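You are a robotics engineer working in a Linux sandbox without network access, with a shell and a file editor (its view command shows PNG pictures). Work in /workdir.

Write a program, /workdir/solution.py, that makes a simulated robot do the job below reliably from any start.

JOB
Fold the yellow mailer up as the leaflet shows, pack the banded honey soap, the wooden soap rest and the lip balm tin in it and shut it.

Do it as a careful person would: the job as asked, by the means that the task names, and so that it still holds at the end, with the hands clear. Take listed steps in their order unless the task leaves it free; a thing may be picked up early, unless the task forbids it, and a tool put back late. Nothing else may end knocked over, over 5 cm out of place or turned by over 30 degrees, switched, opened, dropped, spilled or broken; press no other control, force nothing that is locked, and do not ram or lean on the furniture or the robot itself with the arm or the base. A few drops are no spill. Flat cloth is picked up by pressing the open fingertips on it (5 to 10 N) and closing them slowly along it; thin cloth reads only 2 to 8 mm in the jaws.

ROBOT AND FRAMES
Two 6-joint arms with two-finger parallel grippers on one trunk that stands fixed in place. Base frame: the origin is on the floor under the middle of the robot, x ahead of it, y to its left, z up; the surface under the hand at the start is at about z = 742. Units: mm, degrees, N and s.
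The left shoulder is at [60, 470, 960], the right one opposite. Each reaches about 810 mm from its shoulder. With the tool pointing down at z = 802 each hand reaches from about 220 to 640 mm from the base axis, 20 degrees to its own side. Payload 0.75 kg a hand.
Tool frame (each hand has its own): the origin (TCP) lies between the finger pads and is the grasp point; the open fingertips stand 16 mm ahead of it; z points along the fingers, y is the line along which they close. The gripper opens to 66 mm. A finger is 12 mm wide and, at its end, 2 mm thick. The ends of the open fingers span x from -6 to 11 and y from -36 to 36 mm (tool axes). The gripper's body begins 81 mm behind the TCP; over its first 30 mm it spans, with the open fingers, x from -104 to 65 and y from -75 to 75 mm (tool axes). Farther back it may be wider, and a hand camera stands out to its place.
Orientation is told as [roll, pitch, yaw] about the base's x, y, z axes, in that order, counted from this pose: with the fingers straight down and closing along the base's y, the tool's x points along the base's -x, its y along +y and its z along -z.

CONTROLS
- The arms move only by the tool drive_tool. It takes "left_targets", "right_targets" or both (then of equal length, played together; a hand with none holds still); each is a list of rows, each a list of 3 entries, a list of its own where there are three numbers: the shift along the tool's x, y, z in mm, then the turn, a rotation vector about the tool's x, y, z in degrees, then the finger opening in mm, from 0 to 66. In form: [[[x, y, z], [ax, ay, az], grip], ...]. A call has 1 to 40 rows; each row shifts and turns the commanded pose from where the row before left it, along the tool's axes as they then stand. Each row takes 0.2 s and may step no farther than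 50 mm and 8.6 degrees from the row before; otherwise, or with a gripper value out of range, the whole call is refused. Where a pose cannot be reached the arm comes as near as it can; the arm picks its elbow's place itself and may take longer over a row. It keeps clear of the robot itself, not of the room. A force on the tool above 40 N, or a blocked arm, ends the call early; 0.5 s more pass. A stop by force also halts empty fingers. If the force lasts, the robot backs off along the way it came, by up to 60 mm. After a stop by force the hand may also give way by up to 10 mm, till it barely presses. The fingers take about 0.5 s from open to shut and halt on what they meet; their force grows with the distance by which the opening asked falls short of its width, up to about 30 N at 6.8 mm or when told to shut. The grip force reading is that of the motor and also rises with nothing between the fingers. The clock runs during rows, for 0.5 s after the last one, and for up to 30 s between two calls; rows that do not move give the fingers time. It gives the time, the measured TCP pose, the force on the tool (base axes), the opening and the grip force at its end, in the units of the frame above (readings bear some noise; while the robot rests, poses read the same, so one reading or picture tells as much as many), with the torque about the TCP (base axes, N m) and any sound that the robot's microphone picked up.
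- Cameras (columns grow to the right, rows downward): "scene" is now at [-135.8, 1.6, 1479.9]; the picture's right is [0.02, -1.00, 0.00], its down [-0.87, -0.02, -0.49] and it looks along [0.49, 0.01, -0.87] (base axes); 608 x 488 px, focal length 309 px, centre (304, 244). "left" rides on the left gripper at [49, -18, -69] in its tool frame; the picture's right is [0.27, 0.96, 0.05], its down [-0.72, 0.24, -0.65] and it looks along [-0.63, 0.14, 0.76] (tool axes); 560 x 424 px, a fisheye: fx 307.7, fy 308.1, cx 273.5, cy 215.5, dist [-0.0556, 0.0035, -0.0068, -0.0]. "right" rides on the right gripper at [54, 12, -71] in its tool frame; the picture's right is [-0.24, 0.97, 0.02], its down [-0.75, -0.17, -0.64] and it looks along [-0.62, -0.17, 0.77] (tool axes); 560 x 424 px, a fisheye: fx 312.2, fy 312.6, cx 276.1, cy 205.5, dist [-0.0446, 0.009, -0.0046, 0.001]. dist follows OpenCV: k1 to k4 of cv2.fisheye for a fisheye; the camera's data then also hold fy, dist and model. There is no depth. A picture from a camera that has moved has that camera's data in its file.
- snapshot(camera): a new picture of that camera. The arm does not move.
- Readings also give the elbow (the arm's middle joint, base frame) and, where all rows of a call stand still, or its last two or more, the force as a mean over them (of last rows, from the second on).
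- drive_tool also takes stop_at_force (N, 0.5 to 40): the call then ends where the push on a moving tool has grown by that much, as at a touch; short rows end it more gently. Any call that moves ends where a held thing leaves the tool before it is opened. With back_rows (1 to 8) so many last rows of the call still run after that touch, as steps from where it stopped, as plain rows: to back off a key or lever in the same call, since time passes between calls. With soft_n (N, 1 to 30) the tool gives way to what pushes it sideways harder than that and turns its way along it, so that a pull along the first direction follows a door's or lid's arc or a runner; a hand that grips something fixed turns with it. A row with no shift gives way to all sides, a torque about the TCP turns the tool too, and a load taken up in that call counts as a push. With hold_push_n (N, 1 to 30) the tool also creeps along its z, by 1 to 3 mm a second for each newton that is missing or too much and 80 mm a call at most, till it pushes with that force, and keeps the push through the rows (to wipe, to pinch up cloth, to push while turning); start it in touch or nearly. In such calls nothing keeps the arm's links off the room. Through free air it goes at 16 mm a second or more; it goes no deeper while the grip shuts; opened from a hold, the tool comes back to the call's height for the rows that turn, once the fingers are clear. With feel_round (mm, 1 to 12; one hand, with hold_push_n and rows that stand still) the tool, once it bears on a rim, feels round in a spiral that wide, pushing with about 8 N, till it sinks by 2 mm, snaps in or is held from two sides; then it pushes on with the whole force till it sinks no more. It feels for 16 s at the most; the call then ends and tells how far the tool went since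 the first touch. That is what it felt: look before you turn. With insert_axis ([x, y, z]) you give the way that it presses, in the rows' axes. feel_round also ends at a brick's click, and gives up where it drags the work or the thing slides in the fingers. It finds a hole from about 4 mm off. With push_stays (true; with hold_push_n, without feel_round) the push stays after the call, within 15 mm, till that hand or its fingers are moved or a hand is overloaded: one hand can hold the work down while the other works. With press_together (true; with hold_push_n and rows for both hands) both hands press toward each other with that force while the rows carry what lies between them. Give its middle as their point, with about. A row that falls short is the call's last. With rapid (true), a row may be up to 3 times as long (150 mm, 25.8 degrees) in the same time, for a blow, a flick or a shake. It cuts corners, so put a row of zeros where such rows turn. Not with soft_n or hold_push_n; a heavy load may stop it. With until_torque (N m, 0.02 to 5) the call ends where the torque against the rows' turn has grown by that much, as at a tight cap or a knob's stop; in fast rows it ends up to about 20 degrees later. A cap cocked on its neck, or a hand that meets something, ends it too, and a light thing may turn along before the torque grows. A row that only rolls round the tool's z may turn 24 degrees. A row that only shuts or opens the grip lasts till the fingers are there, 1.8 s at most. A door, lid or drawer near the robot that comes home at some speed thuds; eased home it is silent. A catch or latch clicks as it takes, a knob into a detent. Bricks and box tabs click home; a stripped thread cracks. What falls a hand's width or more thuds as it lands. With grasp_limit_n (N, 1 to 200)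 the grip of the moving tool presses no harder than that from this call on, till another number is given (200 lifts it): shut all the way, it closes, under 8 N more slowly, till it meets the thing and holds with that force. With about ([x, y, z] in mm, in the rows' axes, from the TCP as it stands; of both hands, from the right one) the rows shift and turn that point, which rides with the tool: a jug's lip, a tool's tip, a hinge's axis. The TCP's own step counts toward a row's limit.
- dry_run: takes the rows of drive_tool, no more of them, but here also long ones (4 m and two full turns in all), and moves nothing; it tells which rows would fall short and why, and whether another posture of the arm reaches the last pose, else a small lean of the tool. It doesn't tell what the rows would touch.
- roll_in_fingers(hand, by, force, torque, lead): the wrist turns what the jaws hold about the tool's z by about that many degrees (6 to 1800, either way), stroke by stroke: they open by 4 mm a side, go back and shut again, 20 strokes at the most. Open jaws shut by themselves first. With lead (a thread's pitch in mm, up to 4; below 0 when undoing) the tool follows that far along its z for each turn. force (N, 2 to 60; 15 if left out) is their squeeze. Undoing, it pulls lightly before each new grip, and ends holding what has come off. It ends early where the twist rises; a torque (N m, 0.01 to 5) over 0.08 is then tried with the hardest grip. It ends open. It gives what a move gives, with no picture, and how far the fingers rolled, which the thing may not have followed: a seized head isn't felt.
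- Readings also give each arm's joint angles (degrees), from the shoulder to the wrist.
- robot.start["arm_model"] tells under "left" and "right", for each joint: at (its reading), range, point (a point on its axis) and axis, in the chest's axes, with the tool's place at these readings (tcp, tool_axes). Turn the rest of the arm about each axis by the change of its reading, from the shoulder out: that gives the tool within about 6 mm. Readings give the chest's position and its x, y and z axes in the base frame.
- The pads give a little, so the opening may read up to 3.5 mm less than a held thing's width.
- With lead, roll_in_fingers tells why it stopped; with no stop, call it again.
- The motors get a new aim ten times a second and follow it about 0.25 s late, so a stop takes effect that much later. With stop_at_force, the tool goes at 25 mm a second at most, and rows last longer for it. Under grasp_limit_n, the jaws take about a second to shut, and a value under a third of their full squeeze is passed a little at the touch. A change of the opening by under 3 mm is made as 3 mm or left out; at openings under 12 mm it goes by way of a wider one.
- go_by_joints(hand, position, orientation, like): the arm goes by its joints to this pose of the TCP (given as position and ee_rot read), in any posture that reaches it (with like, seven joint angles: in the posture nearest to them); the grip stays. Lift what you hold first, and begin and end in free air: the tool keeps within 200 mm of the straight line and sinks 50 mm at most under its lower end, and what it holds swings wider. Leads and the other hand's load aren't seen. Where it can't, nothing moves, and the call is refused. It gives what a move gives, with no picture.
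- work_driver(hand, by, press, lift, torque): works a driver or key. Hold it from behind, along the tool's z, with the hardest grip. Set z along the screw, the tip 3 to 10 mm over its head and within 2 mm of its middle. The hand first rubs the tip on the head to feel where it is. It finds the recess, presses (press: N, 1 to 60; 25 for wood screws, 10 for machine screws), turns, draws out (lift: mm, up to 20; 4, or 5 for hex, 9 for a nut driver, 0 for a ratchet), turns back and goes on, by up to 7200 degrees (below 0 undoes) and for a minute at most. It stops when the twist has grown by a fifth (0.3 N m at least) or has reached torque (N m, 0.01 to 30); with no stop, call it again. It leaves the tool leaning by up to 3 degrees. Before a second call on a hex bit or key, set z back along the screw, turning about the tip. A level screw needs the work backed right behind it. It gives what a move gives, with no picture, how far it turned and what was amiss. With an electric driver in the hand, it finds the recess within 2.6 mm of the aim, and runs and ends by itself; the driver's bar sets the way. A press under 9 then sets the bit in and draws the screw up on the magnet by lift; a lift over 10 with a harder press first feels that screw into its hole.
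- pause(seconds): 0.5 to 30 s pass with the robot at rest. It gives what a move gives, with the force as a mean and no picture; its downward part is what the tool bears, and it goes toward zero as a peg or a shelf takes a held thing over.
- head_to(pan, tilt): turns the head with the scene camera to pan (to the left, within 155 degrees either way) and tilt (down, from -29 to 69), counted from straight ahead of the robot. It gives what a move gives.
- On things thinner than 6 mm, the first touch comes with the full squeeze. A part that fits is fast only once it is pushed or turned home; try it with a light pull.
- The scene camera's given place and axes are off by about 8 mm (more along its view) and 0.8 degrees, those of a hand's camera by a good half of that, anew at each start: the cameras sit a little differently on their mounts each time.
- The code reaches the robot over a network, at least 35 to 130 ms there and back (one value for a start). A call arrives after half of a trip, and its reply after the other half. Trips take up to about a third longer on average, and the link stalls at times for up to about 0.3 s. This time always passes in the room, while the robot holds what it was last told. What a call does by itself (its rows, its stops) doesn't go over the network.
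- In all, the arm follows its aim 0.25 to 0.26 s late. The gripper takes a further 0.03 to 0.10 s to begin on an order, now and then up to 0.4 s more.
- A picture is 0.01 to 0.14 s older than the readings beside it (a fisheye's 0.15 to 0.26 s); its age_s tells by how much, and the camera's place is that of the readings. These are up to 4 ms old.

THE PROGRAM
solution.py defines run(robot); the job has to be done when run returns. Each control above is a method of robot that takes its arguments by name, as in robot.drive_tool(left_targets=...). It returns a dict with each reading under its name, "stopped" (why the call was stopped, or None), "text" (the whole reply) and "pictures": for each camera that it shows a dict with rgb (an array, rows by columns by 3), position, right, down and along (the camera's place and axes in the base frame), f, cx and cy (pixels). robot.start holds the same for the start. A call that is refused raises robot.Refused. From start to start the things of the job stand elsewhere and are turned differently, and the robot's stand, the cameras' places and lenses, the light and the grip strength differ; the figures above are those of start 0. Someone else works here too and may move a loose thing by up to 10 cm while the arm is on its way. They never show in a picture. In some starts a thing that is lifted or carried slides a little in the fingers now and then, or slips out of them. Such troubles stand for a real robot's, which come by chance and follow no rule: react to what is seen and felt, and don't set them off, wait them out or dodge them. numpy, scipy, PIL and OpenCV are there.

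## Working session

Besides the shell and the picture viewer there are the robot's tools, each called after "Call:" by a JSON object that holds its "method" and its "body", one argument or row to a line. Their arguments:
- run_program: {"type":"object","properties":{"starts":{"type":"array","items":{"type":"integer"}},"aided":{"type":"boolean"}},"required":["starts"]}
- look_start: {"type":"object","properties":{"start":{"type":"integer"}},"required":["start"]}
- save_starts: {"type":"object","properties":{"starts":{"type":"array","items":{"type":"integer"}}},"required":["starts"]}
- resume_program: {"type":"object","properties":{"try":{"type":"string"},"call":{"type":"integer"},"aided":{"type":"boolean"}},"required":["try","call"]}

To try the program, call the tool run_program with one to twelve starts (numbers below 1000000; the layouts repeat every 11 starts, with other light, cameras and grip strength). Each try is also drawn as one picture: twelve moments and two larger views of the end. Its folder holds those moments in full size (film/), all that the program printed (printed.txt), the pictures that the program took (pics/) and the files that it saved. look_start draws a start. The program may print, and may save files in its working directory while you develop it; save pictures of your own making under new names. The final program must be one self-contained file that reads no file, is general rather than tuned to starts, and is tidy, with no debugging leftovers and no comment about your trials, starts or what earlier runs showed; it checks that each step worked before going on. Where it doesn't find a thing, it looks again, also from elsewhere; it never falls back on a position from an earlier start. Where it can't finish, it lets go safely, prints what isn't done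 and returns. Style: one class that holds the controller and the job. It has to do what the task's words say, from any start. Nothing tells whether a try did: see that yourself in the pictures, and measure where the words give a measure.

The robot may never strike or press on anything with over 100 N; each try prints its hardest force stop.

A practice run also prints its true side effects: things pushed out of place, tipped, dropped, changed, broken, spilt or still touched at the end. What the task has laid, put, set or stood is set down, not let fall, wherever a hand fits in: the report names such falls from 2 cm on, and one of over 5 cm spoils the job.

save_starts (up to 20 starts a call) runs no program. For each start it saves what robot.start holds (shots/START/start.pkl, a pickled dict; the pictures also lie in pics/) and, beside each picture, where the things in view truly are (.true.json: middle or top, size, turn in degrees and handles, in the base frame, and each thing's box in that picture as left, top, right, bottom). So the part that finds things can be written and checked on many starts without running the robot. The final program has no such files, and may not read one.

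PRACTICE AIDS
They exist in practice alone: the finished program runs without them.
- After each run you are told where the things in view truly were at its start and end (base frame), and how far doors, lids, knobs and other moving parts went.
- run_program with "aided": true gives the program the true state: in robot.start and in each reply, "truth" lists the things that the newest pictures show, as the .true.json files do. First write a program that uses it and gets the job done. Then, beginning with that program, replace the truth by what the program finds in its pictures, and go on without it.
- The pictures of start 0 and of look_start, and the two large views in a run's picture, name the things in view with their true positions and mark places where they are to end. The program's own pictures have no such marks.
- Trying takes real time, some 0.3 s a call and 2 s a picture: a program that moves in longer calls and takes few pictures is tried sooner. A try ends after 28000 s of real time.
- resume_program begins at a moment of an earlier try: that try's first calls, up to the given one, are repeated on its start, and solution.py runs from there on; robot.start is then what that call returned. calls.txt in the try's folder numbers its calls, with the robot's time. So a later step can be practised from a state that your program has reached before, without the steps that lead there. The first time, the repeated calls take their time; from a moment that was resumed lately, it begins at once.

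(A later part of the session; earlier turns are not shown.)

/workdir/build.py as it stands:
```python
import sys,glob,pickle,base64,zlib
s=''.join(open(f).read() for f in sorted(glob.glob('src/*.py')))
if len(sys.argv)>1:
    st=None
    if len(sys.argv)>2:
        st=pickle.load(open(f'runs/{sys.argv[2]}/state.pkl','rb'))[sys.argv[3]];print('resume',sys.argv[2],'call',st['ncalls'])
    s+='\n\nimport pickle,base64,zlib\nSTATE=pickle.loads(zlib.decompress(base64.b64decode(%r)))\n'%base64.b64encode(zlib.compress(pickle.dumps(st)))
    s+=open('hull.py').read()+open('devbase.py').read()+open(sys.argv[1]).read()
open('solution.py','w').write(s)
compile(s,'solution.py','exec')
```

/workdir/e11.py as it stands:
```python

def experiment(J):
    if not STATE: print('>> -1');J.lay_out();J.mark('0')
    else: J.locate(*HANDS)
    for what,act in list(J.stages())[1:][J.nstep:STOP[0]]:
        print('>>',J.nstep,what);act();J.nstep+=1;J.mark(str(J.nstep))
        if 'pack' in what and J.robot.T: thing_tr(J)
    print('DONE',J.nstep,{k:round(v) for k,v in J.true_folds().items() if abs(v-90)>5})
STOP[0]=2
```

View /workdir/runs/082_start130/film.png

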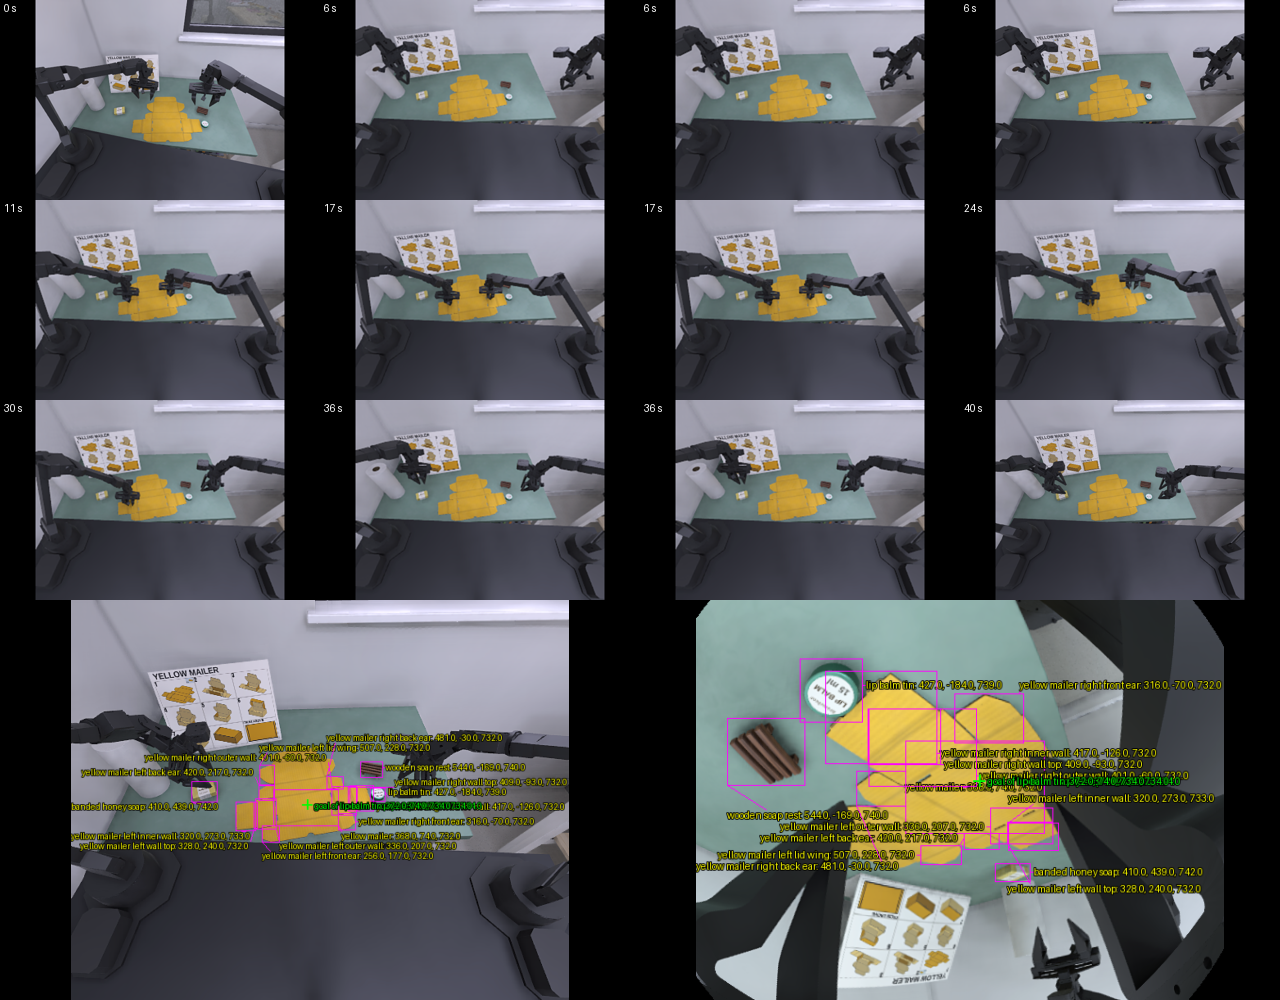

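```bash
cd /workdir && cat src/i_pack.py src/ee_things.py
```

```text
    # ------------------------------------------------------------------ packing

    def holding(self, hand):
        return self.reading[hand + "_grip_width"] > 30 and self.reading[hand + "_finger_force"] > 8 and self.grip[hand] == 0

    def grasp_axes(self, hand, thing):
        """Tool axes with the jaws across the thing's width and the gripper's body clear of the mailer."""
        spin = (thing["yaw"] * SIDE[hand] + 195) % 180 - 195
        card = self.outline(self.frames(self.state()))[0]
        point = np.r_[thing["place"], self.origin[2]]
        body = np.array([(-110, 0, -130), (-70, 0, -130), (0, 65, -105), (0, -65, -105), (50, 0, -100), (0, 45, -50), (0, -45, -50)])

        def room(axes):
            if abs(self.joints_for(hand, point, axes)[5]) > 168:
                return -1
            return min(np.linalg.norm(card[:, None] - (point + body @ axes.T), axis=2).min(), 50)
        spins = (-150, -180, -110, -30, 20) if thing["name"] == TIN else (spin, spin + 180)
        return max((self.attitude(hand, 0, 0, spin) @ turn(1, 10) for spin in spins), key=room)

    def lower(self, hand, place, axes, *heights):
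        """Brings the lower fingertip to these heights over the table, one after the other. Tells whether the hand met nothing."""
        for height in heights:
            tip = np.r_[place, self.origin[2] + height + max(33 * abs(axes[2, 1]) - 3, 0)]
            self.move(hand, dict(tip=tip, axes=axes, grip=66), step=np.interp(height, (20, 100), (5, 20)), free=height > 20)
            if self.miss(hand)[2] > 7:
                return False
        return True

    def hover(self, hand, thing, lean):
        """Brings the open jaws just over a thing, the hand leaning this far toward the mailer.

        Gives the thing as it was last seen, or None where the hand met something."""
        for _ in range(5):
            away = unit(np.r_[thing["place"] - self.home, 0])
            axes = from_rotvec(lean * np.cross(away, UP)) @ self.grasp_axes(hand, thing)
            if np.linalg.norm(to_rotvec(self.aimed(hand)[1].T @ axes)) > 20:
                high = [np.r_[place, self.origin[2] + 245] for place in (self.aimed(hand)[0][:2], thing["place"])]
                self.move(hand, dict(tip=high[0]), dict(tip=high[1], axes=axes, grip=66), free=True)
            heights = (125, 100) if self.aimed(hand)[0][2] > self.origin[2] + 150 else (100,)
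            if not self.lower(hand, thing["place"], axes, *heights):
                return None
            self.dwell(0.5)
            before, thing = thing, self.pinpoint(hand, thing)
            if thing["score"] < 0.4:
                raise Hindered(f"the {thing['name']} is no longer where it was seen")
            if np.linalg.norm(thing["place"] - before["place"]) < 6 and abs(sin(thing["yaw"] - before["yaw"])) < 0.1:
                break
        axes = turn(2, (thing["yaw"] - before["yaw"] + 90) % 180 - 90) @ axes
        return thing if self.lower(hand, thing["place"], axes, 33) else None

    def pick(self, hand, thing):
        """Takes a thing from the table and lifts it a little, leaning away from what stands beside it. Gives the thing as last seen."""
        for lean in (0, 12):
            seen = self.hover(hand, thing, lean)
            if seen:
                thing = seen
                self.settle(hand, 1.2)
                if self.lower(hand, thing["place"], self.aimed(hand)[1], 14, 5):
                    self.move(hand, dict(grip=0, wait=4))
                    break
            self.move(hand, dict(tip=self.tip(hand)[0] + 30 * UP), step=10)
        if self.grip[hand] or abs(self.reading[hand + "_grip_width"] + 1 - THINGS[thing["name"]][1]) > 7:
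            self.move(hand, dict(grip=66, wait=3), dict(tip=self.aimed(hand)[0] + 60 * UP), step=15)
            raise Hindered(f"the fingers missed the {thing['name']}")
        self.move(hand, dict(tip=self.aimed(hand)[0] + 10 * UP), step=5)
        return thing

    def carry(self, hand, *stations, step=20.0, free=False):
        self.move(hand, *stations, step=step, free=free)
        if not self.holding(hand):
            raise Hindered("a thing slipped out of the fingers")

    def set_down(self, hand, level=0.0):
        """Lowers what the hand holds till it rests at this level over the table, and opens the jaws a little."""
        self.move(hand, dict(tip=np.r_[self.aimed(hand)[0][:2], self.origin[2] + level + 5], push=-3 * UP, wait=2), step=3)
        self.move(hand, dict(push=0 * UP), dict(grip=min(self.reading[hand + "_grip_width"] + 7, 66), wait=3))

    def elbow_room(self, x, y):
        """How far these places on the table are from where the blank and the fingers will go."""
        c = self.cut(self.size)
        span = c["b"] + 2 * c["h"]
        u, v = x - self.home[0], np.abs(y - self.home[1])
        room = [np.hypot(np.maximum(np.maximum(front - u, u - back), 0), np.maximum(v - side, 0))
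                for front, back, side in ((-60, 25, span + 50), (-130, 105, span + 12), (105, 290, c["b"] + c["h"]))]
        state = self.state()
        way = np.r_[self.home - state[:2], -state[2], np.zeros(len(CREASES))]
        swept = np.vstack([self.outline(self.frames(state + share * way))[0][:, :2] for share in np.linspace(0.2, 1, 9)])
        return np.min(room + [cKDTree(swept).query(np.stack([x, y], -1))[0]], 0)

    def make_room(self):
        """Sets the things to be packed aside where they lie in the way of the folding."""
        for name in (TIN, REST, SOAP):
            self.step(f"setting the {name} aside", partial(self.set_aside, name), partial(self.out_of_way, name), check_first=True)

    def out_of_way(self, name):
        thing = self.find(name)
        return bool(thing) and self.elbow_room(*thing["place"]) > 0.55 * thing["size"][0]

    def set_aside(self, name):
        """Moves a thing to the nearest free place that is out of the way, its length pointing ahead."""
        thing = self.find(name)
        if not thing:
            raise Unfinished(f"the {name} was not found")
        view, radius = self.look("scene"), 0.55 * thing["size"][0]
        x, y = np.mgrid[180:720:4.0, -640:680:4.0]
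        far = np.hypot(x - thing["place"][0], y - thing["place"][1])
        pixels = self.project(view, np.stack([x, y, np.full_like(x, self.origin[2])], -1))
        bare = (self.sample(view["mat"] | view["card"], pixels) > 0.5) | (far < radius + 25)
        free = 4 * cv2.distanceTransform(cv2.medianBlur(bare.astype(np.uint8), 5), cv2.DIST_L2, 3)
        cost = (far + 30 * np.maximum(radius + 14 - self.elbow_room(x, y), 0) + 4 * np.maximum(radius + 45 - free, 0)
                + 30 * np.maximum(np.abs(x - 425) - 125, 0))
        best = np.unravel_index(cost.argmin(), cost.shape)
        hand = HANDS[int(thing["place"][1] < self.origin[1])]
        self.pick(hand, thing)
        axes = self.grasp_axes(hand, dict(thing, place=(x[best], y[best]), yaw=0))
        self.carry(hand, dict(tip=np.array([x[best], y[best], self.origin[2] + 15]), axes=axes), step=8)
        self.set_down(hand)
        self.move(hand, dict(tip=self.aimed(hand)[0] + 60 * UP, grip=66), step=8)

    def put_in(self, hand, thing):
        """Lets a thing down along the back wall: soap and rest each in its half of the mailer, the tin on the rest."""
        c, name = self.cut(self.size), thing["name"]
        u, v, level = min(c["a"] - thing["size"][0] / 2 - 1, 3), min(c["b"] - thing["size"][1] / 2 - 32, 40), CARD
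        if name == TIN:
            u, v, level = 3, np.clip(SIDE[hand] * self.packed[REST], -v - 3, v + 3), CARD + THINGS[REST][2]
        elif name == REST and SIDE[hand] * self.packed[SOAP] > 0:
            v = -v

        def over(u, v, z, **more):
            return self.at(hand, (u, v, z), (14, 0, -180), **more)
        tip, axes = self.aimed(hand)
        path = [dict(tip=tip + 25 * UP, step=10)]
        if axes[0, 0] < 0.85 and abs(tip[1]) < 325:
            path.append(dict(tip=np.array([min(tip[0], 510), 325 * SIDE[hand], tip[2] + 25])))
        self.carry(hand, *path, over(-55, 270, 40), over(-30, c["b"] + 75, 40), free=True)
        self.carry(hand, over(-25, c["b"] + 50, c["h"] + 30), over(u - 14, v, c["h"] + 30), free=True)
        for shift in (0, 6, -6, 12):
            self.carry(hand, over(u + shift, v, c["h"] + 22), over(u + shift, v, c["h"] - 8), step=8)
            if self.miss(hand)[2] < 6:
                break
        self.carry(hand, over(u + shift, v, level + 20), step=8)
        self.set_down(hand, level)
        self.move(hand, over(u - 8, v, level + 40, step=5), over(-25, v, c["h"] + 25, step=12), over(-50, v + 90, c["h"] + 45))

    def pack(self, name):
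        thing = self.find(name)
        if not thing:
            raise Unfinished(f"the {name} was not found")
        hand = HANDS[int(thing["place"][1] < self.origin[1])]
        self.put_in(hand, self.pick(hand, thing))

    def interior(self):
        """Places along the mailer's inside, and the colours there against the card's red, each a mean over a thing's width."""
        view, c = self.locate(*HANDS), self.cut(self.size)
        u, v = np.mgrid[-24:30:2.0, 10 - c["b"]:c["b"] - 10:2.0]
        pixels = self.project(view, self.in_room(np.stack([u, v, np.full_like(u, 22)], -1)))
        colours = [np.convolve(self.sample(layer, pixels).mean(0), np.ones(23) / 23, "valid") for layer in cv2.split(view["colour"])]
        return v[0, 11:-11], np.array(colours) / np.median(view["colour"][view["card"], 0])

    def lies_inside(self, name, before):
        """Whether the thing has come into the mailer: the rest darkens it, the others whiten it. Notes how far to the left it lies."""
        places, now = self.interior()
        change = 1 - now[0] / before[0] if name == REST else now[2] - before[2]
        if change.max() < 0.22:
            return False
        self.packed[name] = places[change > 0.85 * change.max()].mean()
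        return True
    # ------------------------------------------------------------------ finding the things

    @staticmethod
    def looks(name, cell, yaw, scale, foot, glare):
        """How a thing stands out from the mat from above, in red, blue and brightness, and the area that counts.

        foot is where its underside appears beside its top; glare is how far the mat round it has paled toward white."""
        length, width, _ = np.array(THINGS[name]) * scale
        x, y = np.mgrid[-64:64.1:cell, -64:64.1:cell]
        along, across = np.abs(x * cos(yaw) + y * sin(yaw)), np.abs(y * cos(yaw) - x * sin(yaw))
        outside = np.hypot(x, y) - 0.47 * width if name == TIN else np.maximum(along - length / 2, across - width / 2)
        white, honey, wood, green = np.array([(0.25, 0.1, 0.3), (0.35, -0.5, 0.17), (0.5, 0.0, -0.35), (-0.2, -0.05, -0.25)])
        if name == TIN:
            parts = [(np.minimum(np.hypot(x, y), np.hypot(x - foot[0], y - foot[1])) - 0.52 * width, green), (outside, white)]
        else:
            parts = [(outside, np.where((along < 0.26 * length)[..., None], white, honey) if name == SOAP else wood)]
        picture = glare * white * (0.3, 0, 1)
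        for distance, tint in parts:
            picture = picture + np.clip(0.5 - distance / (cell + 2), 0, 1)[..., None] * (tint - picture)
        area = outside < 7 + 3 * cell
        picture = (picture - picture[area].mean(0)) * area[..., None]
        return picture / np.linalg.norm(picture), area.astype(float)

    def match_thing(self, name, view, low, high, cell, yaws, scales):
        """The best match for a thing between two corners on the table."""
        x, y = np.mgrid[low[0]:high[0]:cell, low[1]:high[1]:cell]
        pixels = self.project(view, np.stack([x, y, np.full_like(x, self.origin[2] + THINGS[name][2])], -1))
        red, green, blue = cv2.split(np.log(8 + cv2.GaussianBlur(cv2.remap(
            view["colour"], pixels.astype(np.float32), None, cv2.INTER_LINEAR, borderValue=MAT.tolist()), (0, 0), 0.6 + 1.4 / cell)))
        layers = [np.clip(red - green, -0.4, 0.5), np.maximum(blue - green, -0.9), np.maximum(green, 3.8) / 2]
        grey = np.log(8 + np.median(view["colour"][np.abs(view["colour"][..., 1] - 38) < 25], 0))
        own = {SOAP: (blue - green < -0.25) | (green > 5), REST: (red - green > grey[0] - grey[1] + 0.1) & (blue - green > -0.5),
               TIN: (green > 4.85) & (blue - green > -0.2)}[name].astype(np.float32)
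        eye = self.camera_pose(view)[0] - np.r_[np.add(low, high) / 2, self.origin[2]]
        foot = 0.8 * THINGS[name][2] * eye[:2] / eye[2]
        best = dict(score=-1.0)
        for yaw, scale, glare in product(yaws, scales, (0, 1.2) if name == TIN else (0,)):
            picture, area = self.looks(name, cell, yaw, scale, foot, glare)
            spread = cv2.filter2D(sum(layer ** 2 for layer in layers), -1, area) - sum(
                cv2.filter2D(layer, -1, area) ** 2 for layer in layers) / area.sum()
            scores = sum(cv2.filter2D(layer, -1, picture[..., k]) for k, layer in enumerate(layers))
            scores /= np.sqrt(spread + 0.002 * area.sum())
            scores *= np.minimum(cv2.filter2D(own, -1, area) / (0.25 * area.sum()), 1)
            spot = np.unravel_index(scores.argmax(), scores.shape)
            if scores[spot] > best["score"]:
                best = dict(name=name, score=scores[spot], place=np.array([x[spot], y[spot]]), yaw=yaw,
                            size=np.array(THINGS[name]) * scale)
        return best

    def spot(self, name, view, low=(210, -620), high=(720, 680)):
        return self.match_thing(name, view, low, high, 4.0, [0] if name == TIN else range(0, 180, 15), [1])

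    def find(self, name):
        """Seeks a thing on the table, if need be with the hands' cameras from two places each and with the head turned several ways."""
        self.park()
        thing = self.spot(name, self.look("scene"))
        if thing["score"] < 0.53:
            sightings = [thing] + [self.spot(name, self.look(hand)) for hand in HANDS]
            self.aside(*HANDS)
            sightings += [self.spot(name, self.look(hand)) for hand in HANDS]
            for gaze in GAZES[1:] + (self.gaze,):
                self.turn_head(gaze)
                sightings.append(self.spot(name, self.look("scene")))
            thing = max(sightings, key=lambda sighting: sighting["score"])
        return thing if thing["score"] > 0.45 else None

    def pinpoint(self, hand, thing):
        """The thing's exact place and turn, from the camera of the hand above it."""
        name, view = thing["name"], self.look(hand)
        thing = self.spot(name, view, thing["place"] - 150, thing["place"] + 150)
        yaws = [0] if name == TIN else thing["yaw"] + np.arange(-10, 10.1, 2.5)
        return self.match_thing(name, view, thing["place"] - 76, thing["place"] + 76, 1.0, yaws, np.linspace(0.92, 1.1, 5))
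```

```bash
cd /workdir && for s in 128 132 134 137; do echo == $s; cat runs/082_start$s/printed.txt | cut -c1-150; done; grep -l "left hand's jaws" runs/0[6-8]*/printed.txt; ls runs/082_start128/pics | head -70 | tr '\n' ' '; awk 'NR>60 && NR<150{printf "%s:%s:%s ", $1,$2,substr($4,1,5)}' runs/082_start128/calls.txt
```

```text
== 128
Not right yet after drawing the blank into place.
While folding the back wall: the card is not in the left hand's jaws.
Not right yet after folding the back wall.
Not right yet after folding the front wall.
== 132
While folding the back wall: the card is not in the left hand's jaws.
Not right yet after folding the back wall.
Not right yet after folding the front wall.
While packing the banded honey soap: a thing slipped out of the fingers.
Not right yet after packing the banded honey soap.
== 134
Not right yet after drawing the blank into place.
While folding the back wall: the card is not in the left hand's jaws.
Not right yet after folding the back wall.
Not right yet after folding the front wall.
== 137
Not right yet after drawing the blank into place.
Not right yet after drawing the blank into place.
Not right yet after drawing the blank into place.
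Not right yet after drawing the blank into place.
Stopped: drawing the blank into place did not work. Not done: lay the blank out, raise the back wall, raise the front wall, fold in the right back ear
runs/082_start128/printed.txt
runs/082_start132/printed.txt
runs/082_start134/printed.txt
000_left.json 000_left.png 000_right.json 000_right.png 000_scene.json 000_scene.png 005_scene.json 005_scene.png 021_scene.json 021_scene.png 023_left.json 023_left.png 026_left.json 026_left.png 029_left.json 029_left.png 032_left.json 032_left.png 034_left.json 034_left.png 037_left.json 037_left.png 040_left.json 040_left.png 044_right.json 044_right.png 047_right.json 047_right.png 049_right.json 049_right.png 052_right.json 052_right.png 054_right.json 054_right.png 057_right.json 057_right.png 060_right.json 060_right.png 062_scene.json 062_scene.png 064_scene.json 064_scene.png 066_scene.json 066_scene.png 068_scene.json 068_scene.png 070_scene.json 070_scene.png 071_left.json 071_left.png 072_right.json 072_right.png 085_scene.json 085_scene.png 086_left.json 086_left.png 087_right.json 087_right.png 099_scene.json 099_scene.png 100_left.json 100_left.png 101_right.json 101_right.png 105_scene.json 105_scene.png 107_left.json 107_left.png 110_left.json 110_left.png 61:124.8:drive 62:125.7:drive 63:126.6:drive 64:131.3:drive 65:133.7:drive 66:140.4:drive 67:142.0:drive 68:142.2:snaps 69:142.3:snaps 70:142.5:snaps 71:149.7:drive 72:150.6:drive 73:151.4:drive 74:152.3:drive 75:153.1:drive 76:155.8:drive 77:158.2:drive 78:164.7:drive 79:166.4:drive 80:166.6:snaps 81:166.7:snaps 82:166.9:snaps 83:170.2:drive 84:171.4:head_ 85:172.6:pause 86:172.7:snaps 87:176.0:drive 88:176.2:snaps 89:182.5:drive 90:182.6:snaps 91:187.2:drive 92:187.4:snaps 93:194.6:drive 94:194.8:snaps 95:198.7:drive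 96:198.8:snaps 97:203.5:drive 98:203.6:snaps 99:211.3:drive 100:211.4:snaps 101:213.7:drive 102:216.5:drive 103:216.7:snaps 104:222.9:drive 105:223.1:snaps 106:227.6:drive 107:227.9:snaps 108:235.2:drive 109:235.4:snaps 110:239.2:drive 111:239.4:snaps 112:244.1:drive 113:244.2:snaps 114:251.9:drive 115:252.1:snaps 116:254.3:drive 117:254.5:snaps 118:258.1:drive 119:258.3:snaps 120:258.5:snaps 121:258.7:snaps 122:265.2:drive 123:266.9:drive 124:267.0:snaps 125:267.2:snaps 126:270.6:drive 127:273.3:drive 128:277.5:drive 129:279.0:drive 130:281.1:drive 131:289.6:drive 132:292.1:drive 133:293.3:drive 134:294.6:drive 135:297.4:drive 136:302.3:drive 137:303.5:go_by 138:306.0:drive 139:311.3:drive 140:313.0:go_by 141:315.3:drive 142:315.4:snaps 143:315.6:snaps 144:315.8:snaps 145:319.5:drive 146:319.6:snaps 147:320.8:drive 148:321.0:snaps 149:322.3:drive 
```

```bash
cd /workdir && diff final_v2.py final_v3.py | cut -c1-190; cat mont.py; ls runs/082_start128/pics/*.png | sed 's/.*\///' | tr '\n' ' ' | cut -c600-1200
```

```text
4a5
> from itertools import product
131c132,134
<         """Joint angles of a TCP pose, elbow up and the wrist nearest to the posture given."""
---
>         """Joint angles of a TCP pose, elbow up and the wrist nearest to the posture given.
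> 
>         With the tool pointing about down its roll is not counted, so that a wide roll does not flip the wrist."""
141c144,145
<         return np.r_[arm, min((wrist, flipped), key=lambda c: np.abs(c - near[3:]).sum())]
---
>         counted = 2 if axes[2, 2] < -0.95 else 3
>         return np.r_[arm, min((wrist, flipped), key=lambda c: np.abs(c - near[3:])[:counted].sum())]
464c468
<         view["card"] = (red - blue > 0.22 * (red + blue + 20)) & (green - blue > 0.4 * (red - blue))
---
>         view["card"] = (red - blue > np.minimum(0.22 * (red + blue + 20), 42)) & (green - blue > 0.4 * (red - blue))
471c475
<         """The picture with the camera's brightness and colour cast taken out, going by the table's mat."""
---
>         """The picture with the camera's brightness and colour cast taken out, going by the mat where it has least glare."""
474c478
<         table = cv2.remap(view["rgb"], pixels.astype(np.float32), None, cv2.INTER_LINEAR).reshape(-1, 3).astype(float)
---
>         table = cv2.remap(cv2.blur(view["rgb"], (5, 5)), pixels.astype(np.float32), None, cv2.INTER_LINEAR).reshape(-1, 3).astype(float)
478c482,483
<         mat = np.median(table[table[:, 1] >= 0.62 * np.percentile(table[:, 1], 80)], 0)
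---
>         greenness = (table[:, 1] - table[:, 0]) / (table[:, 1] + 30)
>         mat = np.median(table[greenness >= np.median(greenness)], 0)
808,809c813,816
<     def looks(name, cell, yaw, scale):
<         """How a thing stands out from the mat from above, in red, blue and brightness, and the area that counts."""
---
>     def looks(name, cell, yaw, scale, foot, glare):
>         """How a thing stands out from the mat from above, in red, blue and brightness, and the area that counts.
> 
>         foot is where its underside appears beside its top; glare is how far the mat round it has paled toward white."""
814,816c821,829
<         white, honey, wood = (0.25, 0.1, 0.3), (0.35, -0.5, 0.17), (0.5, 0.0, -0.35)
<         tint = np.where((along < 0.26 * length)[..., None], white, honey) if name == SOAP else white if name == TIN else wood
<         picture, area = np.clip(0.5 - outside / (cell + 2), 0, 1)[..., None] * tint, outside < 7 + 3 * cell
---
>         white, honey, wood, green = np.array([(0.25, 0.1, 0.3), (0.35, -0.5, 0.17), (0.5, 0.0, -0.35), (-0.2, -0.05, -0.25)])
>         if name == TIN:
>             parts = [(np.minimum(np.hypot(x, y), np.hypot(x - foot[0], y - foot[1])) - 0.52 * width, green), (outside, white)]
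>         else:
>             parts = [(outside, np.where((along < 0.26 * length)[..., None], white, honey) if name == SOAP else wood)]
>         picture = glare * white * (0.3, 0, 1)
>         for distance, tint in parts:
>             picture = picture + np.clip(0.5 - distance / (cell + 2), 0, 1)[..., None] * (tint - picture)
>         area = outside < 7 + 3 * cell
829a843,844
>         eye = self.camera_pose(view)[0] - np.r_[np.add(low, high) / 2, self.origin[2]]
>         foot = 0.8 * THINGS[name][2] * eye[:2] / eye[2]
831,842c846,856
<         for yaw in yaws:
<             for scale in scales:
<                 picture, area = self.looks(name, cell, yaw, scale)
<                 spread = cv2.filter2D(sum(layer ** 2 for layer in layers), -1, area) - sum(
<                     cv2.filter2D(layer, -1, area) ** 2 for layer in layers) / area.sum()
<                 scores = sum(cv2.filter2D(layer, -1, picture[..., k]) for k, layer in enumerate(layers))
<                 scores /= np.sqrt(spread + 0.002 * area.sum())
<                 scores *= np.minimum(cv2.filter2D(own, -1, area) / (0.25 * area.sum()), 1)
<                 spot = np.unravel_index(scores.argmax(), scores.shape)
<                 if scores[spot] > best["score"]:
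<                     best = dict(name=name, score=scores[spot], place=np.array([x[spot], y[spot]]), yaw=yaw,
<                                 size=np.array(THINGS[name]) * scale)
---
>         for yaw, scale, glare in product(yaws, scales, (0, 1.2) if name == TIN else (0,)):
>             picture, area = self.looks(name, cell, yaw, scale, foot, glare)
>             spread = cv2.filter2D(sum(layer ** 2 for layer in layers), -1, area) - sum(
>                 cv2.filter2D(layer, -1, area) ** 2 for layer in layers) / area.sum()
>             scores = sum(cv2.filter2D(layer, -1, picture[..., k]) for k, layer in enumerate(layers))
>             scores /= np.sqrt(spread + 0.002 * area.sum())
>             scores *= np.minimum(cv2.filter2D(own, -1, area) / (0.25 * area.sum()), 1)
>             spot = np.unravel_index(scores.argmax(), scores.shape)
>             if scores[spot] > best["score"]:
>                 best = dict(name=name, score=scores[spot], place=np.array([x[spot], y[spot]]), yaw=yaw,
>                             size=np.array(THINGS[name]) * scale)
849c863
<         """Seeks a thing on the table, with the head turned several ways and then with the hands' cameras."""
---
>         """Seeks a thing on the table, if need be with the hands' cameras from two places each and with the head turned several ways."""
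853d866
<             self.aside(*HANDS)
854a868,869
>             self.aside(*HANDS)
>             sightings += [self.spot(name, self.look(hand)) for hand in HANDS]
868d882
< 
1199c1213
<         if self.grip[hand] or abs(self.reading[hand + "_grip_width"] + 1 - thing["size"][1]) > 7:
---
>         if self.grip[hand] or abs(self.reading[hand + "_grip_width"] + 1 - THINGS[thing["name"]][1]) > 7:
import sys
from PIL import Image, ImageDraw
def mont(files,out,cols=3,scale=1.0,rot=False,crop=None):
    ims=[]
    for f in files:
        im=Image.open(f).convert('RGB')
        if crop: im=im.crop(crop)
        if rot and 'scene' not in f: im=im.rotate(180)
        im=im.resize((int(im.width*scale),int(im.height*scale)),Image.LANCZOS)
        ImageDraw.Draw(im).text((3,3),'/'.join(f.split('/')[-3:]).replace('pics/',''),fill=(255,0,0))
        ims.append(im)
    w=max(i.width for i in ims);h=max(i.height for i in ims)
    W=Image.new('RGB',(w*min(cols,len(ims)),h*((len(ims)+cols-1)//cols)))
    for k,im in enumerate(ims): W.paste(im,((k%cols)*w,(k//cols)*h))
    W.save(out)
if __name__=='__main__':
    import argparse
    a=argparse.ArgumentParser();a.add_argument('files',nargs='+');a.add_argument('-o',default='view/m.png');a.add_argument('-c',type=int,default=3);a.add_argument('-s',type=float,default=1);a.add_argument('-r',action='store_true');a.add_argument('--crop',type=int,nargs=4)
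    a=a.parse_args();mont(a.files,a.o,a.c,a.s,a.r,a.crop)
35_right.png 137_right.png 140_right.png 142_scene.png 144_scene.png 145_left.png 146_right.png 149_scene.png 150_left.png 170_scene.png 171_left.png 172_right.png 174_scene.png 176_scene.png 178_scene.png 182_scene.png 183_left.png 205_scene.png 206_left.png 207_right.png 210_scene.png 211_left.png 222_scene.png 223_left.png 224_right.png 226_scene.png 228_scene.png 230_scene.png 234_scene.png 235_left.png 246_scene.png 247_left.png 248_right.png 252_scene.png 253_right.png 261_scene.png 262_left.png 263_right.png 267_scene.png 268_right.png 276_scene.png 277_left.png 278_right.png 282_scene.p
```

```bash
cd /workdir && sed -i 's/STOP\[0\]=2/STOP[0]=1/' e11.py && python3 build.py e11.py
```

```text
(no output)
```

Call:
{"method": "run_program", "body": {
  "starts": [128,132,134,137],
  "aided": true
}}

```text
start 128: the program ran to its end; ended at 337 s after 144 calls; force stops 0; side effects: none; picture: runs/084_start128/film.png
truly, at the start (base frame, mm): yellow mailer middle [315.0, -46.0, 746.0], turned -92.0 degrees; banded honey soap middle [414.0, 356.0, 756.0], turned 8.0 degrees; yellow mailer inside top [320.0, -46.0, 747.0], turned -92.0 degrees; wooden soap rest middle [434.0, -347.0, 753.0], turned 163.0 degrees; lip balm tin middle [307.0, -301.0, 753.0], turned -76.0 degrees; yellow mailer right back ear middle [395.0, -175.0, 746.0], turned to 0.0 degrees (shut 90.0, open 0.0); yellow mailer right wall top middle [310.0, -214.0, 746.0], turned to 0.0 degrees (shut 90.0, open 0.0); yellow mailer right outer wall middle [311.0, -181.0, 746.0], turned to 0.0 degrees (shut 90.0, open 0.0); yellow mailer right inner wall middle [308.0, -246.0, 746.0], turned to 0.0 degrees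 (shut 90.0, open 0.0); yellow mailer right lid wing middle [480.0, -167.0, 746.0], turned to 0.0 degrees (shut 90.0, open 0.0); yellow mailer left outer wall middle [320.0, 89.0, 746.0], turned to -0.0 degrees (shut 90.0, open 0.0); yellow mailer right front ear middle [228.0, -169.0, 746.0], turned to -0.0 degrees (shut 90.0, open 0.0); yellow mailer left wall top middle [321.0, 122.0, 746.0], turned to 0.0 degrees (shut 90.0, open 0.0); yellow mailer left back ear middle [403.0, 77.0, 746.0], turned to 0.0 degrees (shut 90.0, open 0.0); yellow mailer left inner wall middle [322.0, 155.0, 746.0], turned to 0.0 degrees (shut 90.0, open 0.0); yellow mailer back wall middle [401.0, -49.0, 746.0], turned to -0.0 degrees (shut 90.0, open 0.0)
truly, at the end (base frame, mm): yellow mailer middle [388.0, 11.0, 746.0], turned -90.0 degrees; banded honey soap middle [414.0, 356.0, 756.0], turned 8.0 degrees; yellow mailer inside top [392.0, 11.0, 747.0], turned -90.0 degrees; wooden soap rest middle [434.0, -347.0, 753.0], turned 163.0 degrees; lip balm tin middle [307.0, -301.0, 753.0], turned -76.0 degrees; yellow mailer left inner wall middle [390.0, 212.0, 746.0], turned to -0.0 degrees (shut 90.0, open 0.0); yellow mailer right inner wall middle [386.0, -189.0, 746.0], turned to -0.0 degrees (shut 90.0, open 0.0); yellow mailer left front ear middle [318.0, 138.0, 770.0], turned to -0.0 degrees (shut 90.0, open 0.0); yellow mailer left wall top middle [389.0, 179.0, 746.0], turned to 0.1 degrees (shut 90.0, open 0.0); yellow mailer right wall top middle [387.0, -157.0, 746.0], turned to 0.2 degrees (shut 90.0, open 0.0); yellow mailer right front ear middle [316.0, -114.0, 770.0], turned to 0.0 degrees (shut 90.0, open 0.0); yellow mailer left lid wing middle [483.0, 126.0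, 853.0], turned to 0.1 degrees (shut 90.0, open 0.0); yellow mailer left outer wall middle [389.0, 146.0, 746.0], turned to 0.0 degrees (shut 90.0, open 0.0); yellow mailer right lid wing middle [481.0, -105.0, 853.0], turned to 0.1 degrees (shut 90.0, open 0.0); yellow mailer right outer wall middle [387.0, -124.0, 746.0], turned to 0.0 degrees (shut 90.0, open 0.0); yellow mailer left back ear middle [454.0, 137.0, 772.0], turned to 0.1 degrees (shut 90.0, open 0.0)
truly, parts that move: yellow mailer right back ear turns from 90 (shut) to 0 (open) degrees: 0 at the start, 0 to 0.2 on the way, 0.1 at the end; yellow mailer right wall top turns from 90 (shut) to 0 (open) degrees: 0 at the start, 0 to 0.3 on the way, 0.2 at the end; yellow mailer right outer wall turns from 90 (shut) to 0 (open) degrees: 0 at the start, -0.4 to 0.4 on the way, 0 at the end; yellow mailer right inner wall turns from 90 (shut) to 0 (open) degrees: 0 at the start, 0 to 0 on the way, -0 at the end; yellow mailer right lid wing turns from 90 (shut) to 0 (open) degrees: 0 at the start, 0 to 0.1 on the way, 0.1 at the end; yellow mailer left outer wall turns from 90 (shut) to 0 (open) degrees: -0 at the start, -2 to 0.2 on the way, 0 at the end; yellow mailer right front ear turns from 90 (shut) to 0 (open) degrees: -0 at the start, -0 to -0 on the way, 0 at the end; yellow mailer left wall top turns from 90 (shut) to 0 (open) degrees: 0 at the start, 0 to 0.2 on the way, 0.1 at the end

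start 132: the program ran to its end; ended at 342 s after 155 calls; force stops 0; side effects: none; picture: runs/084_start132/film.png
truly, at the start (base frame, mm): yellow mailer middle [333.0, -40.0, 744.0], turned -99.0 degrees; banded honey soap middle [450.0, 317.0, 753.0], turned 56.0 degrees; yellow mailer inside top [337.0, -41.0, 745.0], turned -99.0 degrees; wooden soap rest middle [491.0, -316.0, 751.0], turned 89.0 degrees; lip balm tin middle [370.0, -297.0, 752.0], turned -73.0 degrees; yellow mailer left outer wall middle [355.0, 95.0, 744.0], turned to -0.0 degrees (shut 90.0, open 0.0); yellow mailer left wall top middle [360.0, 128.0, 744.0], turned to 0.0 degrees (shut 90.0, open 0.0); yellow mailer left front ear middle [268.0, 99.0, 744.0], turned to -0.0 degrees (shut 90.0, open 0.0); yellow mailer left inner wall middle [365.0, 161.0, 744.0], turned to 0.0 degrees (shut 90.0, open 0.0); yellow mailer left back ear middle [438.0, 72.0, 744.0], turned to 0.0 degrees (shut 90.0, open 0.0); yellow mailer front wall middle [246.0, -26.0, 744.0], turned to 0.0 degrees (shut 90.0, open 0.0); yellow mailer back wall middle [419.0, -55.0, 744.0], turned to -0.0 degrees (shut 90.0, open 0.0); yellow mailer right back ear middle [397.0, -180.0, 744.0], turned to 0.0 degrees (shut 90.0, open 0.0); yellow mailer right inner wall middle [300.0, -242.0, 744.0], turned to 0.0 degrees (shut 90.0, open 0.0); yellow mailer right wall top middle [305.0, -209.0, 744.0], turned to 0.0 degrees (shut 90.0, open 0.0); yellow mailer right lid wing middle [486.0, -184.0, 744.0], turned to 0.0 degrees (shut 90.0, open 0.0)
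truly, at the end (base frame, mm): yellow mailer middle [392.0, 4.0, 744.0], turned -92.0 degrees; banded honey soap middle [450.0, 317.0, 753.0], turned 56.0 degrees; yellow mailer inside top [396.0, 4.0, 745.0], turned -92.0 degrees; wooden soap rest middle [491.0, -316.0, 751.0], turned 89.0 degrees; lip balm tin middle [364.0, -322.0, 752.0], turned -73.0 degrees; yellow mailer right inner wall middle [385.0, -200.0, 744.0], turned to -0.0 degrees (shut 90.0, open 0.0); yellow mailer left inner wall middle [398.0, 208.0, 744.0], turned to -0.0 degrees (shut 90.0, open 0.0); yellow mailer left front ear middle [323.0, 134.0, 768.0], turned to -0.0 degrees (shut 90.0, open 0.0); yellow mailer right wall top middle [386.0, -166.0, 744.0], turned to 0.3 degrees (shut 90.0, open 0.0); yellow mailer left wall top middle [397.0, 175.0, 744.0], turned to 0.1 degrees (shut 90.0, open 0.0); yellow mailer right front ear middle [315.0, -121.0, 768.0], turned to 0.0 degrees (shut 90.0, open 0.0); yellow mailer right lid wing middle [485.0, -116.0, 854.0], turned to 0.1 degrees (shut 90.0, open 0.0); yellow mailer left outer wall middle [396.0, 141.0, 744.0], turned to 0.2 degrees (shut 90.0, open 0.0); yellow mailer right outer wall middle [387.0, -133.0, 744.0], turned to 0.1 degrees (shut 90.0, open 0.0); yellow mailer left lid wing middle [492.0, 118.0, 854.0], turned to 0.1 degrees (shut 90.0, open 0.0); yellow mailer right back ear middle [455.0, -126.0, 771.0], turned to 0.1 degrees (shut 90.0, open 0.0)
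truly, parts that move: yellow mailer left outer wall turns from 90 (shut) to 0 (open) degrees: -0 at the start, -2.5 to 0.4 on the way, 0.2 at the end; yellow mailer left wall top turns from 90 (shut) to 0 (open) degrees: 0 at the start, 0 to 0.1 on the way, 0.1 at the end; yellow mailer left front ear turns from 90 (shut) to 0 (open) degrees: -0 at the start, -0 to -0 on the way, -0 at the end; yellow mailer left inner wall turns from 90 (shut) to 0 (open) degrees: 0 at the start, 0 to 0 on the way, -0 at the end; yellow mailer left back ear turns from 90 (shut) to 0 (open) degrees: 0 at the start, -0.1 to 0.1 on the way, 0.1 at the end; yellow mailer front wall turns from 90 (shut) to 0 (open) degrees: 0 at the start, -24 to 113.4 on the way, 56.7 at the end; yellow mailer back wall turns from 90 (shut) to 0 (open) degrees: -0 at the start, -0 to 137.5 on the way, 69.9 at the end; yellow mailer right back ear turns from 90 (shut) to 0 (open) degrees: 0 at the start, 0 to 0.2 on the way, 0.1 at the end

start 134: the program ran to its end; ended at 367 s after 165 calls; force stops 0; side effects: none; picture: runs/084_start134/film.png
truly, at the start (base frame, mm): yellow mailer middle [325.0, -35.0, 741.0], turned -122.0 degrees; banded honey soap middle [470.0, 340.0, 750.0], turned -89.0 degrees; yellow mailer inside top [328.0, -37.0, 742.0], turned -122.0 degrees; wooden soap rest middle [403.0, -341.0, 748.0], turned -111.0 degrees; lip balm tin middle [329.0, -299.0, 748.0], turned -118.0 degrees; yellow mailer left front ear middle [314.0, 109.0, 741.0], turned to -0.0 degrees (shut 90.0, open 0.0); yellow mailer left outer wall middle [392.0, 73.0, 741.0], turned to -0.0 degrees (shut 90.0, open 0.0); yellow mailer left wall top middle [410.0, 103.0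, 741.0], turned to 0.0 degrees (shut 90.0, open 0.0); yellow mailer left inner wall middle [428.0, 131.0, 741.0], turned to 0.0 degrees (shut 90.0, open 0.0); surface cleaner bottle middle [544.0, -536.0, 852.0], turned 90.0 degrees; yellow mailer front wall middle [252.0, 11.0, 741.0], turned to 0.0 degrees (shut 90.0, open 0.0); yellow mailer left back ear middle [459.0, 20.0, 741.0], turned to 0.0 degrees (shut 90.0, open 0.0); yellow mailer right lid wing middle [414.0, -216.0, 741.0], turned to 0.0 degrees (shut 90.0, open 0.0); yellow mailer back wall middle [398.0, -80.0, 741.0], turned to -0.0 degrees (shut 90.0, open 0.0); yellow mailer right back ear middle [335.0, -178.0, 741.0], turned to 0.0 degrees (shut 90.0, open 0.0); yellow mailer tuck flap middle [539.0, -168.0, 741.0], turned to -0.0 degrees (shut 90.0, open 0.0)
truly, at the end (base frame, mm): yellow mailer middle [388.0, 2.0, 741.0], turned -91.0 degrees; banded honey soap middle [470.0, 340.0, 750.0], turned -89.0 degrees; yellow mailer inside top [393.0, 2.0, 742.0], turned -91.0 degrees; wooden soap rest middle [403.0, -341.0, 748.0], turned -111.0 degrees; lip balm tin middle [314.0, -316.0, 748.0], turned -118.0 degrees; yellow mailer right inner wall middle [385.0, -193.0, 741.0], turned to -0.1 degrees (shut 90.0, open 0.0); yellow mailer left inner wall middle [392.0, 197.0, 741.0], turned to 0.0 degrees (shut 90.0, open 0.0); yellow mailer left front ear middle [319.0, 120.0, 766.0], turned to -0.1 degrees (shut 90.0, open 0.0); yellow mailer left wall top middle [391.0, 163.0, 741.0], turned to 0.1 degrees (shut 90.0, open 0.0); yellow mailer right wall top middle [385.0, -159.0, 741.0], turned to 0.1 degrees (shut 90.0, open 0.0); yellow mailer right front ear middle [315.0, -113.0,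 766.0], turned to -0.0 degrees (shut 90.0, open 0.0); yellow mailer right lid wing middle [482.0, -107.0, 850.0], turned to 0.2 degrees (shut 90.0, open 0.0); yellow mailer left lid wing middle [486.0, 107.0, 850.0], turned to 0.1 degrees (shut 90.0, open 0.0); yellow mailer left outer wall middle [391.0, 129.0, 741.0], turned to 0.2 degrees (shut 90.0, open 0.0); yellow mailer right outer wall middle [386.0, -125.0, 741.0], turned to -0.0 degrees (shut 90.0, open 0.0); yellow mailer right back ear middle [452.0, -116.0, 769.0], turned to 0.0 degrees (shut 90.0, open 0.0)
truly, parts that move: yellow mailer left front ear turns from 90 (shut) to 0 (open) degrees: -0 at the start, -0.1 to -0 on the way, -0.1 at the end; yellow mailer left outer wall turns from 90 (shut) to 0 (open) degrees: -0 at the start, -2.6 to 0.4 on the way, 0.2 at the end; yellow mailer left wall top turns from 90 (shut) to 0 (open) degrees: 0 at the start, 0 to 0.2 on the way, 0.1 at the end; yellow mailer left inner wall turns from 90 (shut) to 0 (open) degrees: 0 at the start, 0 to 0 on the way, 0 at the end; yellow mailer front wall turns from 90 (shut) to 0 (open) degrees: 0 at the start, -22.1 to 113.7 on the way, 57 at the end; yellow mailer left back ear turns from 90 (shut) to 0 (open) degrees: 0 at the start, -0.1 to 0.1 on the way, 0.1 at the end; yellow mailer right lid wing turns from 90 (shut) to 0 (open) degrees: 0 at the start, 0 to 0.2 on the way, 0.2 at the end; yellow mailer back wall turns from 90 (shut) to 0 (open) degrees: -0 at the start, -0 to 137.6 on the way, 69.7 at the end

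start 137: the program ran to its end; ended at 462 s after 213 calls; force stops 0; side effects: none; picture: runs/084_start137/film.png
truly, at the start (base frame, mm): yellow mailer middle [359.0, 95.0, 743.0], turned -140.0 degrees; banded honey soap middle [340.0, 411.0, 752.0], turned -4.0 degrees; yellow mailer inside top [361.0, 92.0, 744.0], turned -140.0 degrees; wooden soap rest middle [499.0, -246.0, 750.0], turned -101.0 degrees; lip balm tin middle [368.0, -230.0, 750.0], turned -104.0 degrees; yellow mailer right lid wing middle [392.0, -106.0, 743.0], turned to 0.0 degrees (shut 90.0, open 0.0); yellow mailer right back ear middle [327.0, -44.0, 743.0], turned to 0.0 degrees (shut 90.0, open 0.0); yellow mailer lid middle [471.0, -37.0, 743.0], turned to -0.0 degrees (shut 90.0, open 0.0); yellow mailer tuck flap middle [525.0, -100.0, 743.0], turned to -0.0 degrees (shut 90.0, open 0.0); yellow mailer left front ear middle [390.0, 235.0, 743.0], turned to -0.0 degrees (shut 90.0, open 0.0); yellow mailer front wall middle [302.0, 162.0, 743.0], turned to 0.0 degrees (shut 90.0, open 0.0); yellow mailer left outer wall middle [453.0, 176.0, 743.0], turned to -0.0 degrees (shut 90.0, open 0.0); yellow mailer back wall middle [416.0, 29.0, 743.0], turned to -0.0 degrees (shut 90.0, open 0.0); yellow mailer left wall top middle [480.0, 199.0, 743.0], turned to 0.0 degrees (shut 90.0, open 0.0); yellow mailer left inner wall middle [506.0, 221.0, 743.0], turned to 0.0 degrees (shut 90.0, open 0.0); yellow mailer right outer wall middle [264.0, 15.0, 743.0], turned to -0.0 degrees (shut 90.0, open 0.0)
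truly, at the end (base frame, mm): yellow mailer middle [393.0, 12.0, 743.0], turned -93.0 degrees; banded honey soap middle [340.0, 411.0, 752.0], turned -4.0 degrees; yellow mailer inside top [398.0, 12.0, 745.0], turned -93.0 degrees; wooden soap rest middle [493.0, -292.0, 750.0], turned -1.0 degrees; lip balm tin middle [367.0, -314.0, 750.0], turned -104.0 degrees; yellow mailer left inner wall middle [402.0, 205.0, 743.0], turned to -0.0 degrees (shut 90.0, open 0.0); yellow mailer right inner wall middle [385.0, -181.0, 743.0], turned to -0.0 degrees (shut 90.0, open 0.0); yellow mailer left front ear middle [326.0, 129.0, 768.0], turned to -0.0 degrees (shut 90.0, open 0.0); yellow mailer left wall top middle [401.0, 171.0, 743.0], turned to 0.1 degrees (shut 90.0, open 0.0); yellow mailer right wall top middle [386.0, -147.0, 743.0], turned to 0.1 degrees (shut 90.0, open 0.0); yellow mailer right front ear middle [315.0, -99.0, 768.0], turned to -0.0 degrees (shut 90.0, open 0.0); yellow mailer left outer wall middle [399.0, 136.0, 743.0], turned to -0.0 degrees (shut 90.0, open 0.0); yellow mailer left lid wing middle [496.0, 112.0, 854.0], turned to 0.1 degrees (shut 90.0, open 0.0); yellow mailer right lid wing middle [486.0, -97.0, 854.0], turned to 0.1 degrees (shut 90.0, open 0.0); yellow mailer right outer wall middle [388.0, -113.0, 743.0], turned to 0.0 degrees (shut 90.0, open 0.0); yellow mailer left back ear middle [465.0, 123.0, 771.0], turned to 0.1 degrees (shut 90.0, open 0.0)
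truly, parts that move: yellow mailer right lid wing turns from 90 (shut) to 0 (open) degrees: 0 at the start, 0 to 0.1 on the way, 0.1 at the end; yellow mailer right back ear turns from 90 (shut) to 0 (open) degrees: 0 at the start, 0 to 0.2 on the way, 0.1 at the end; yellow mailer lid turns from 90 (shut) to 0 (open) degrees: -0 at the start, -0 to 0.5 on the way, 0.3 at the end; yellow mailer tuck flap turns from 90 (shut) to 0 (open) degrees: -0 at the start, -0 to -0 on the way, -0 at the end; yellow mailer left front ear turns from 90 (shut) to 0 (open) degrees: -0 at the start, -0 to -0 on the way, -0 at the end; yellow mailer front wall turns from 90 (shut) to 0 (open) degrees: 0 at the start, -23.3 to 114 on the way, 56.8 at the end; yellow mailer left outer wall turns from 90 (shut) to 0 (open) degrees: -0 at the start, -2.4 to 0.4 on the way, -0 at the end; yellow mailer back wall turns from 90 (shut) to 0 (open) degrees: -0 at the start, -0 to 137.5 on the way, 69.3 at the end
```

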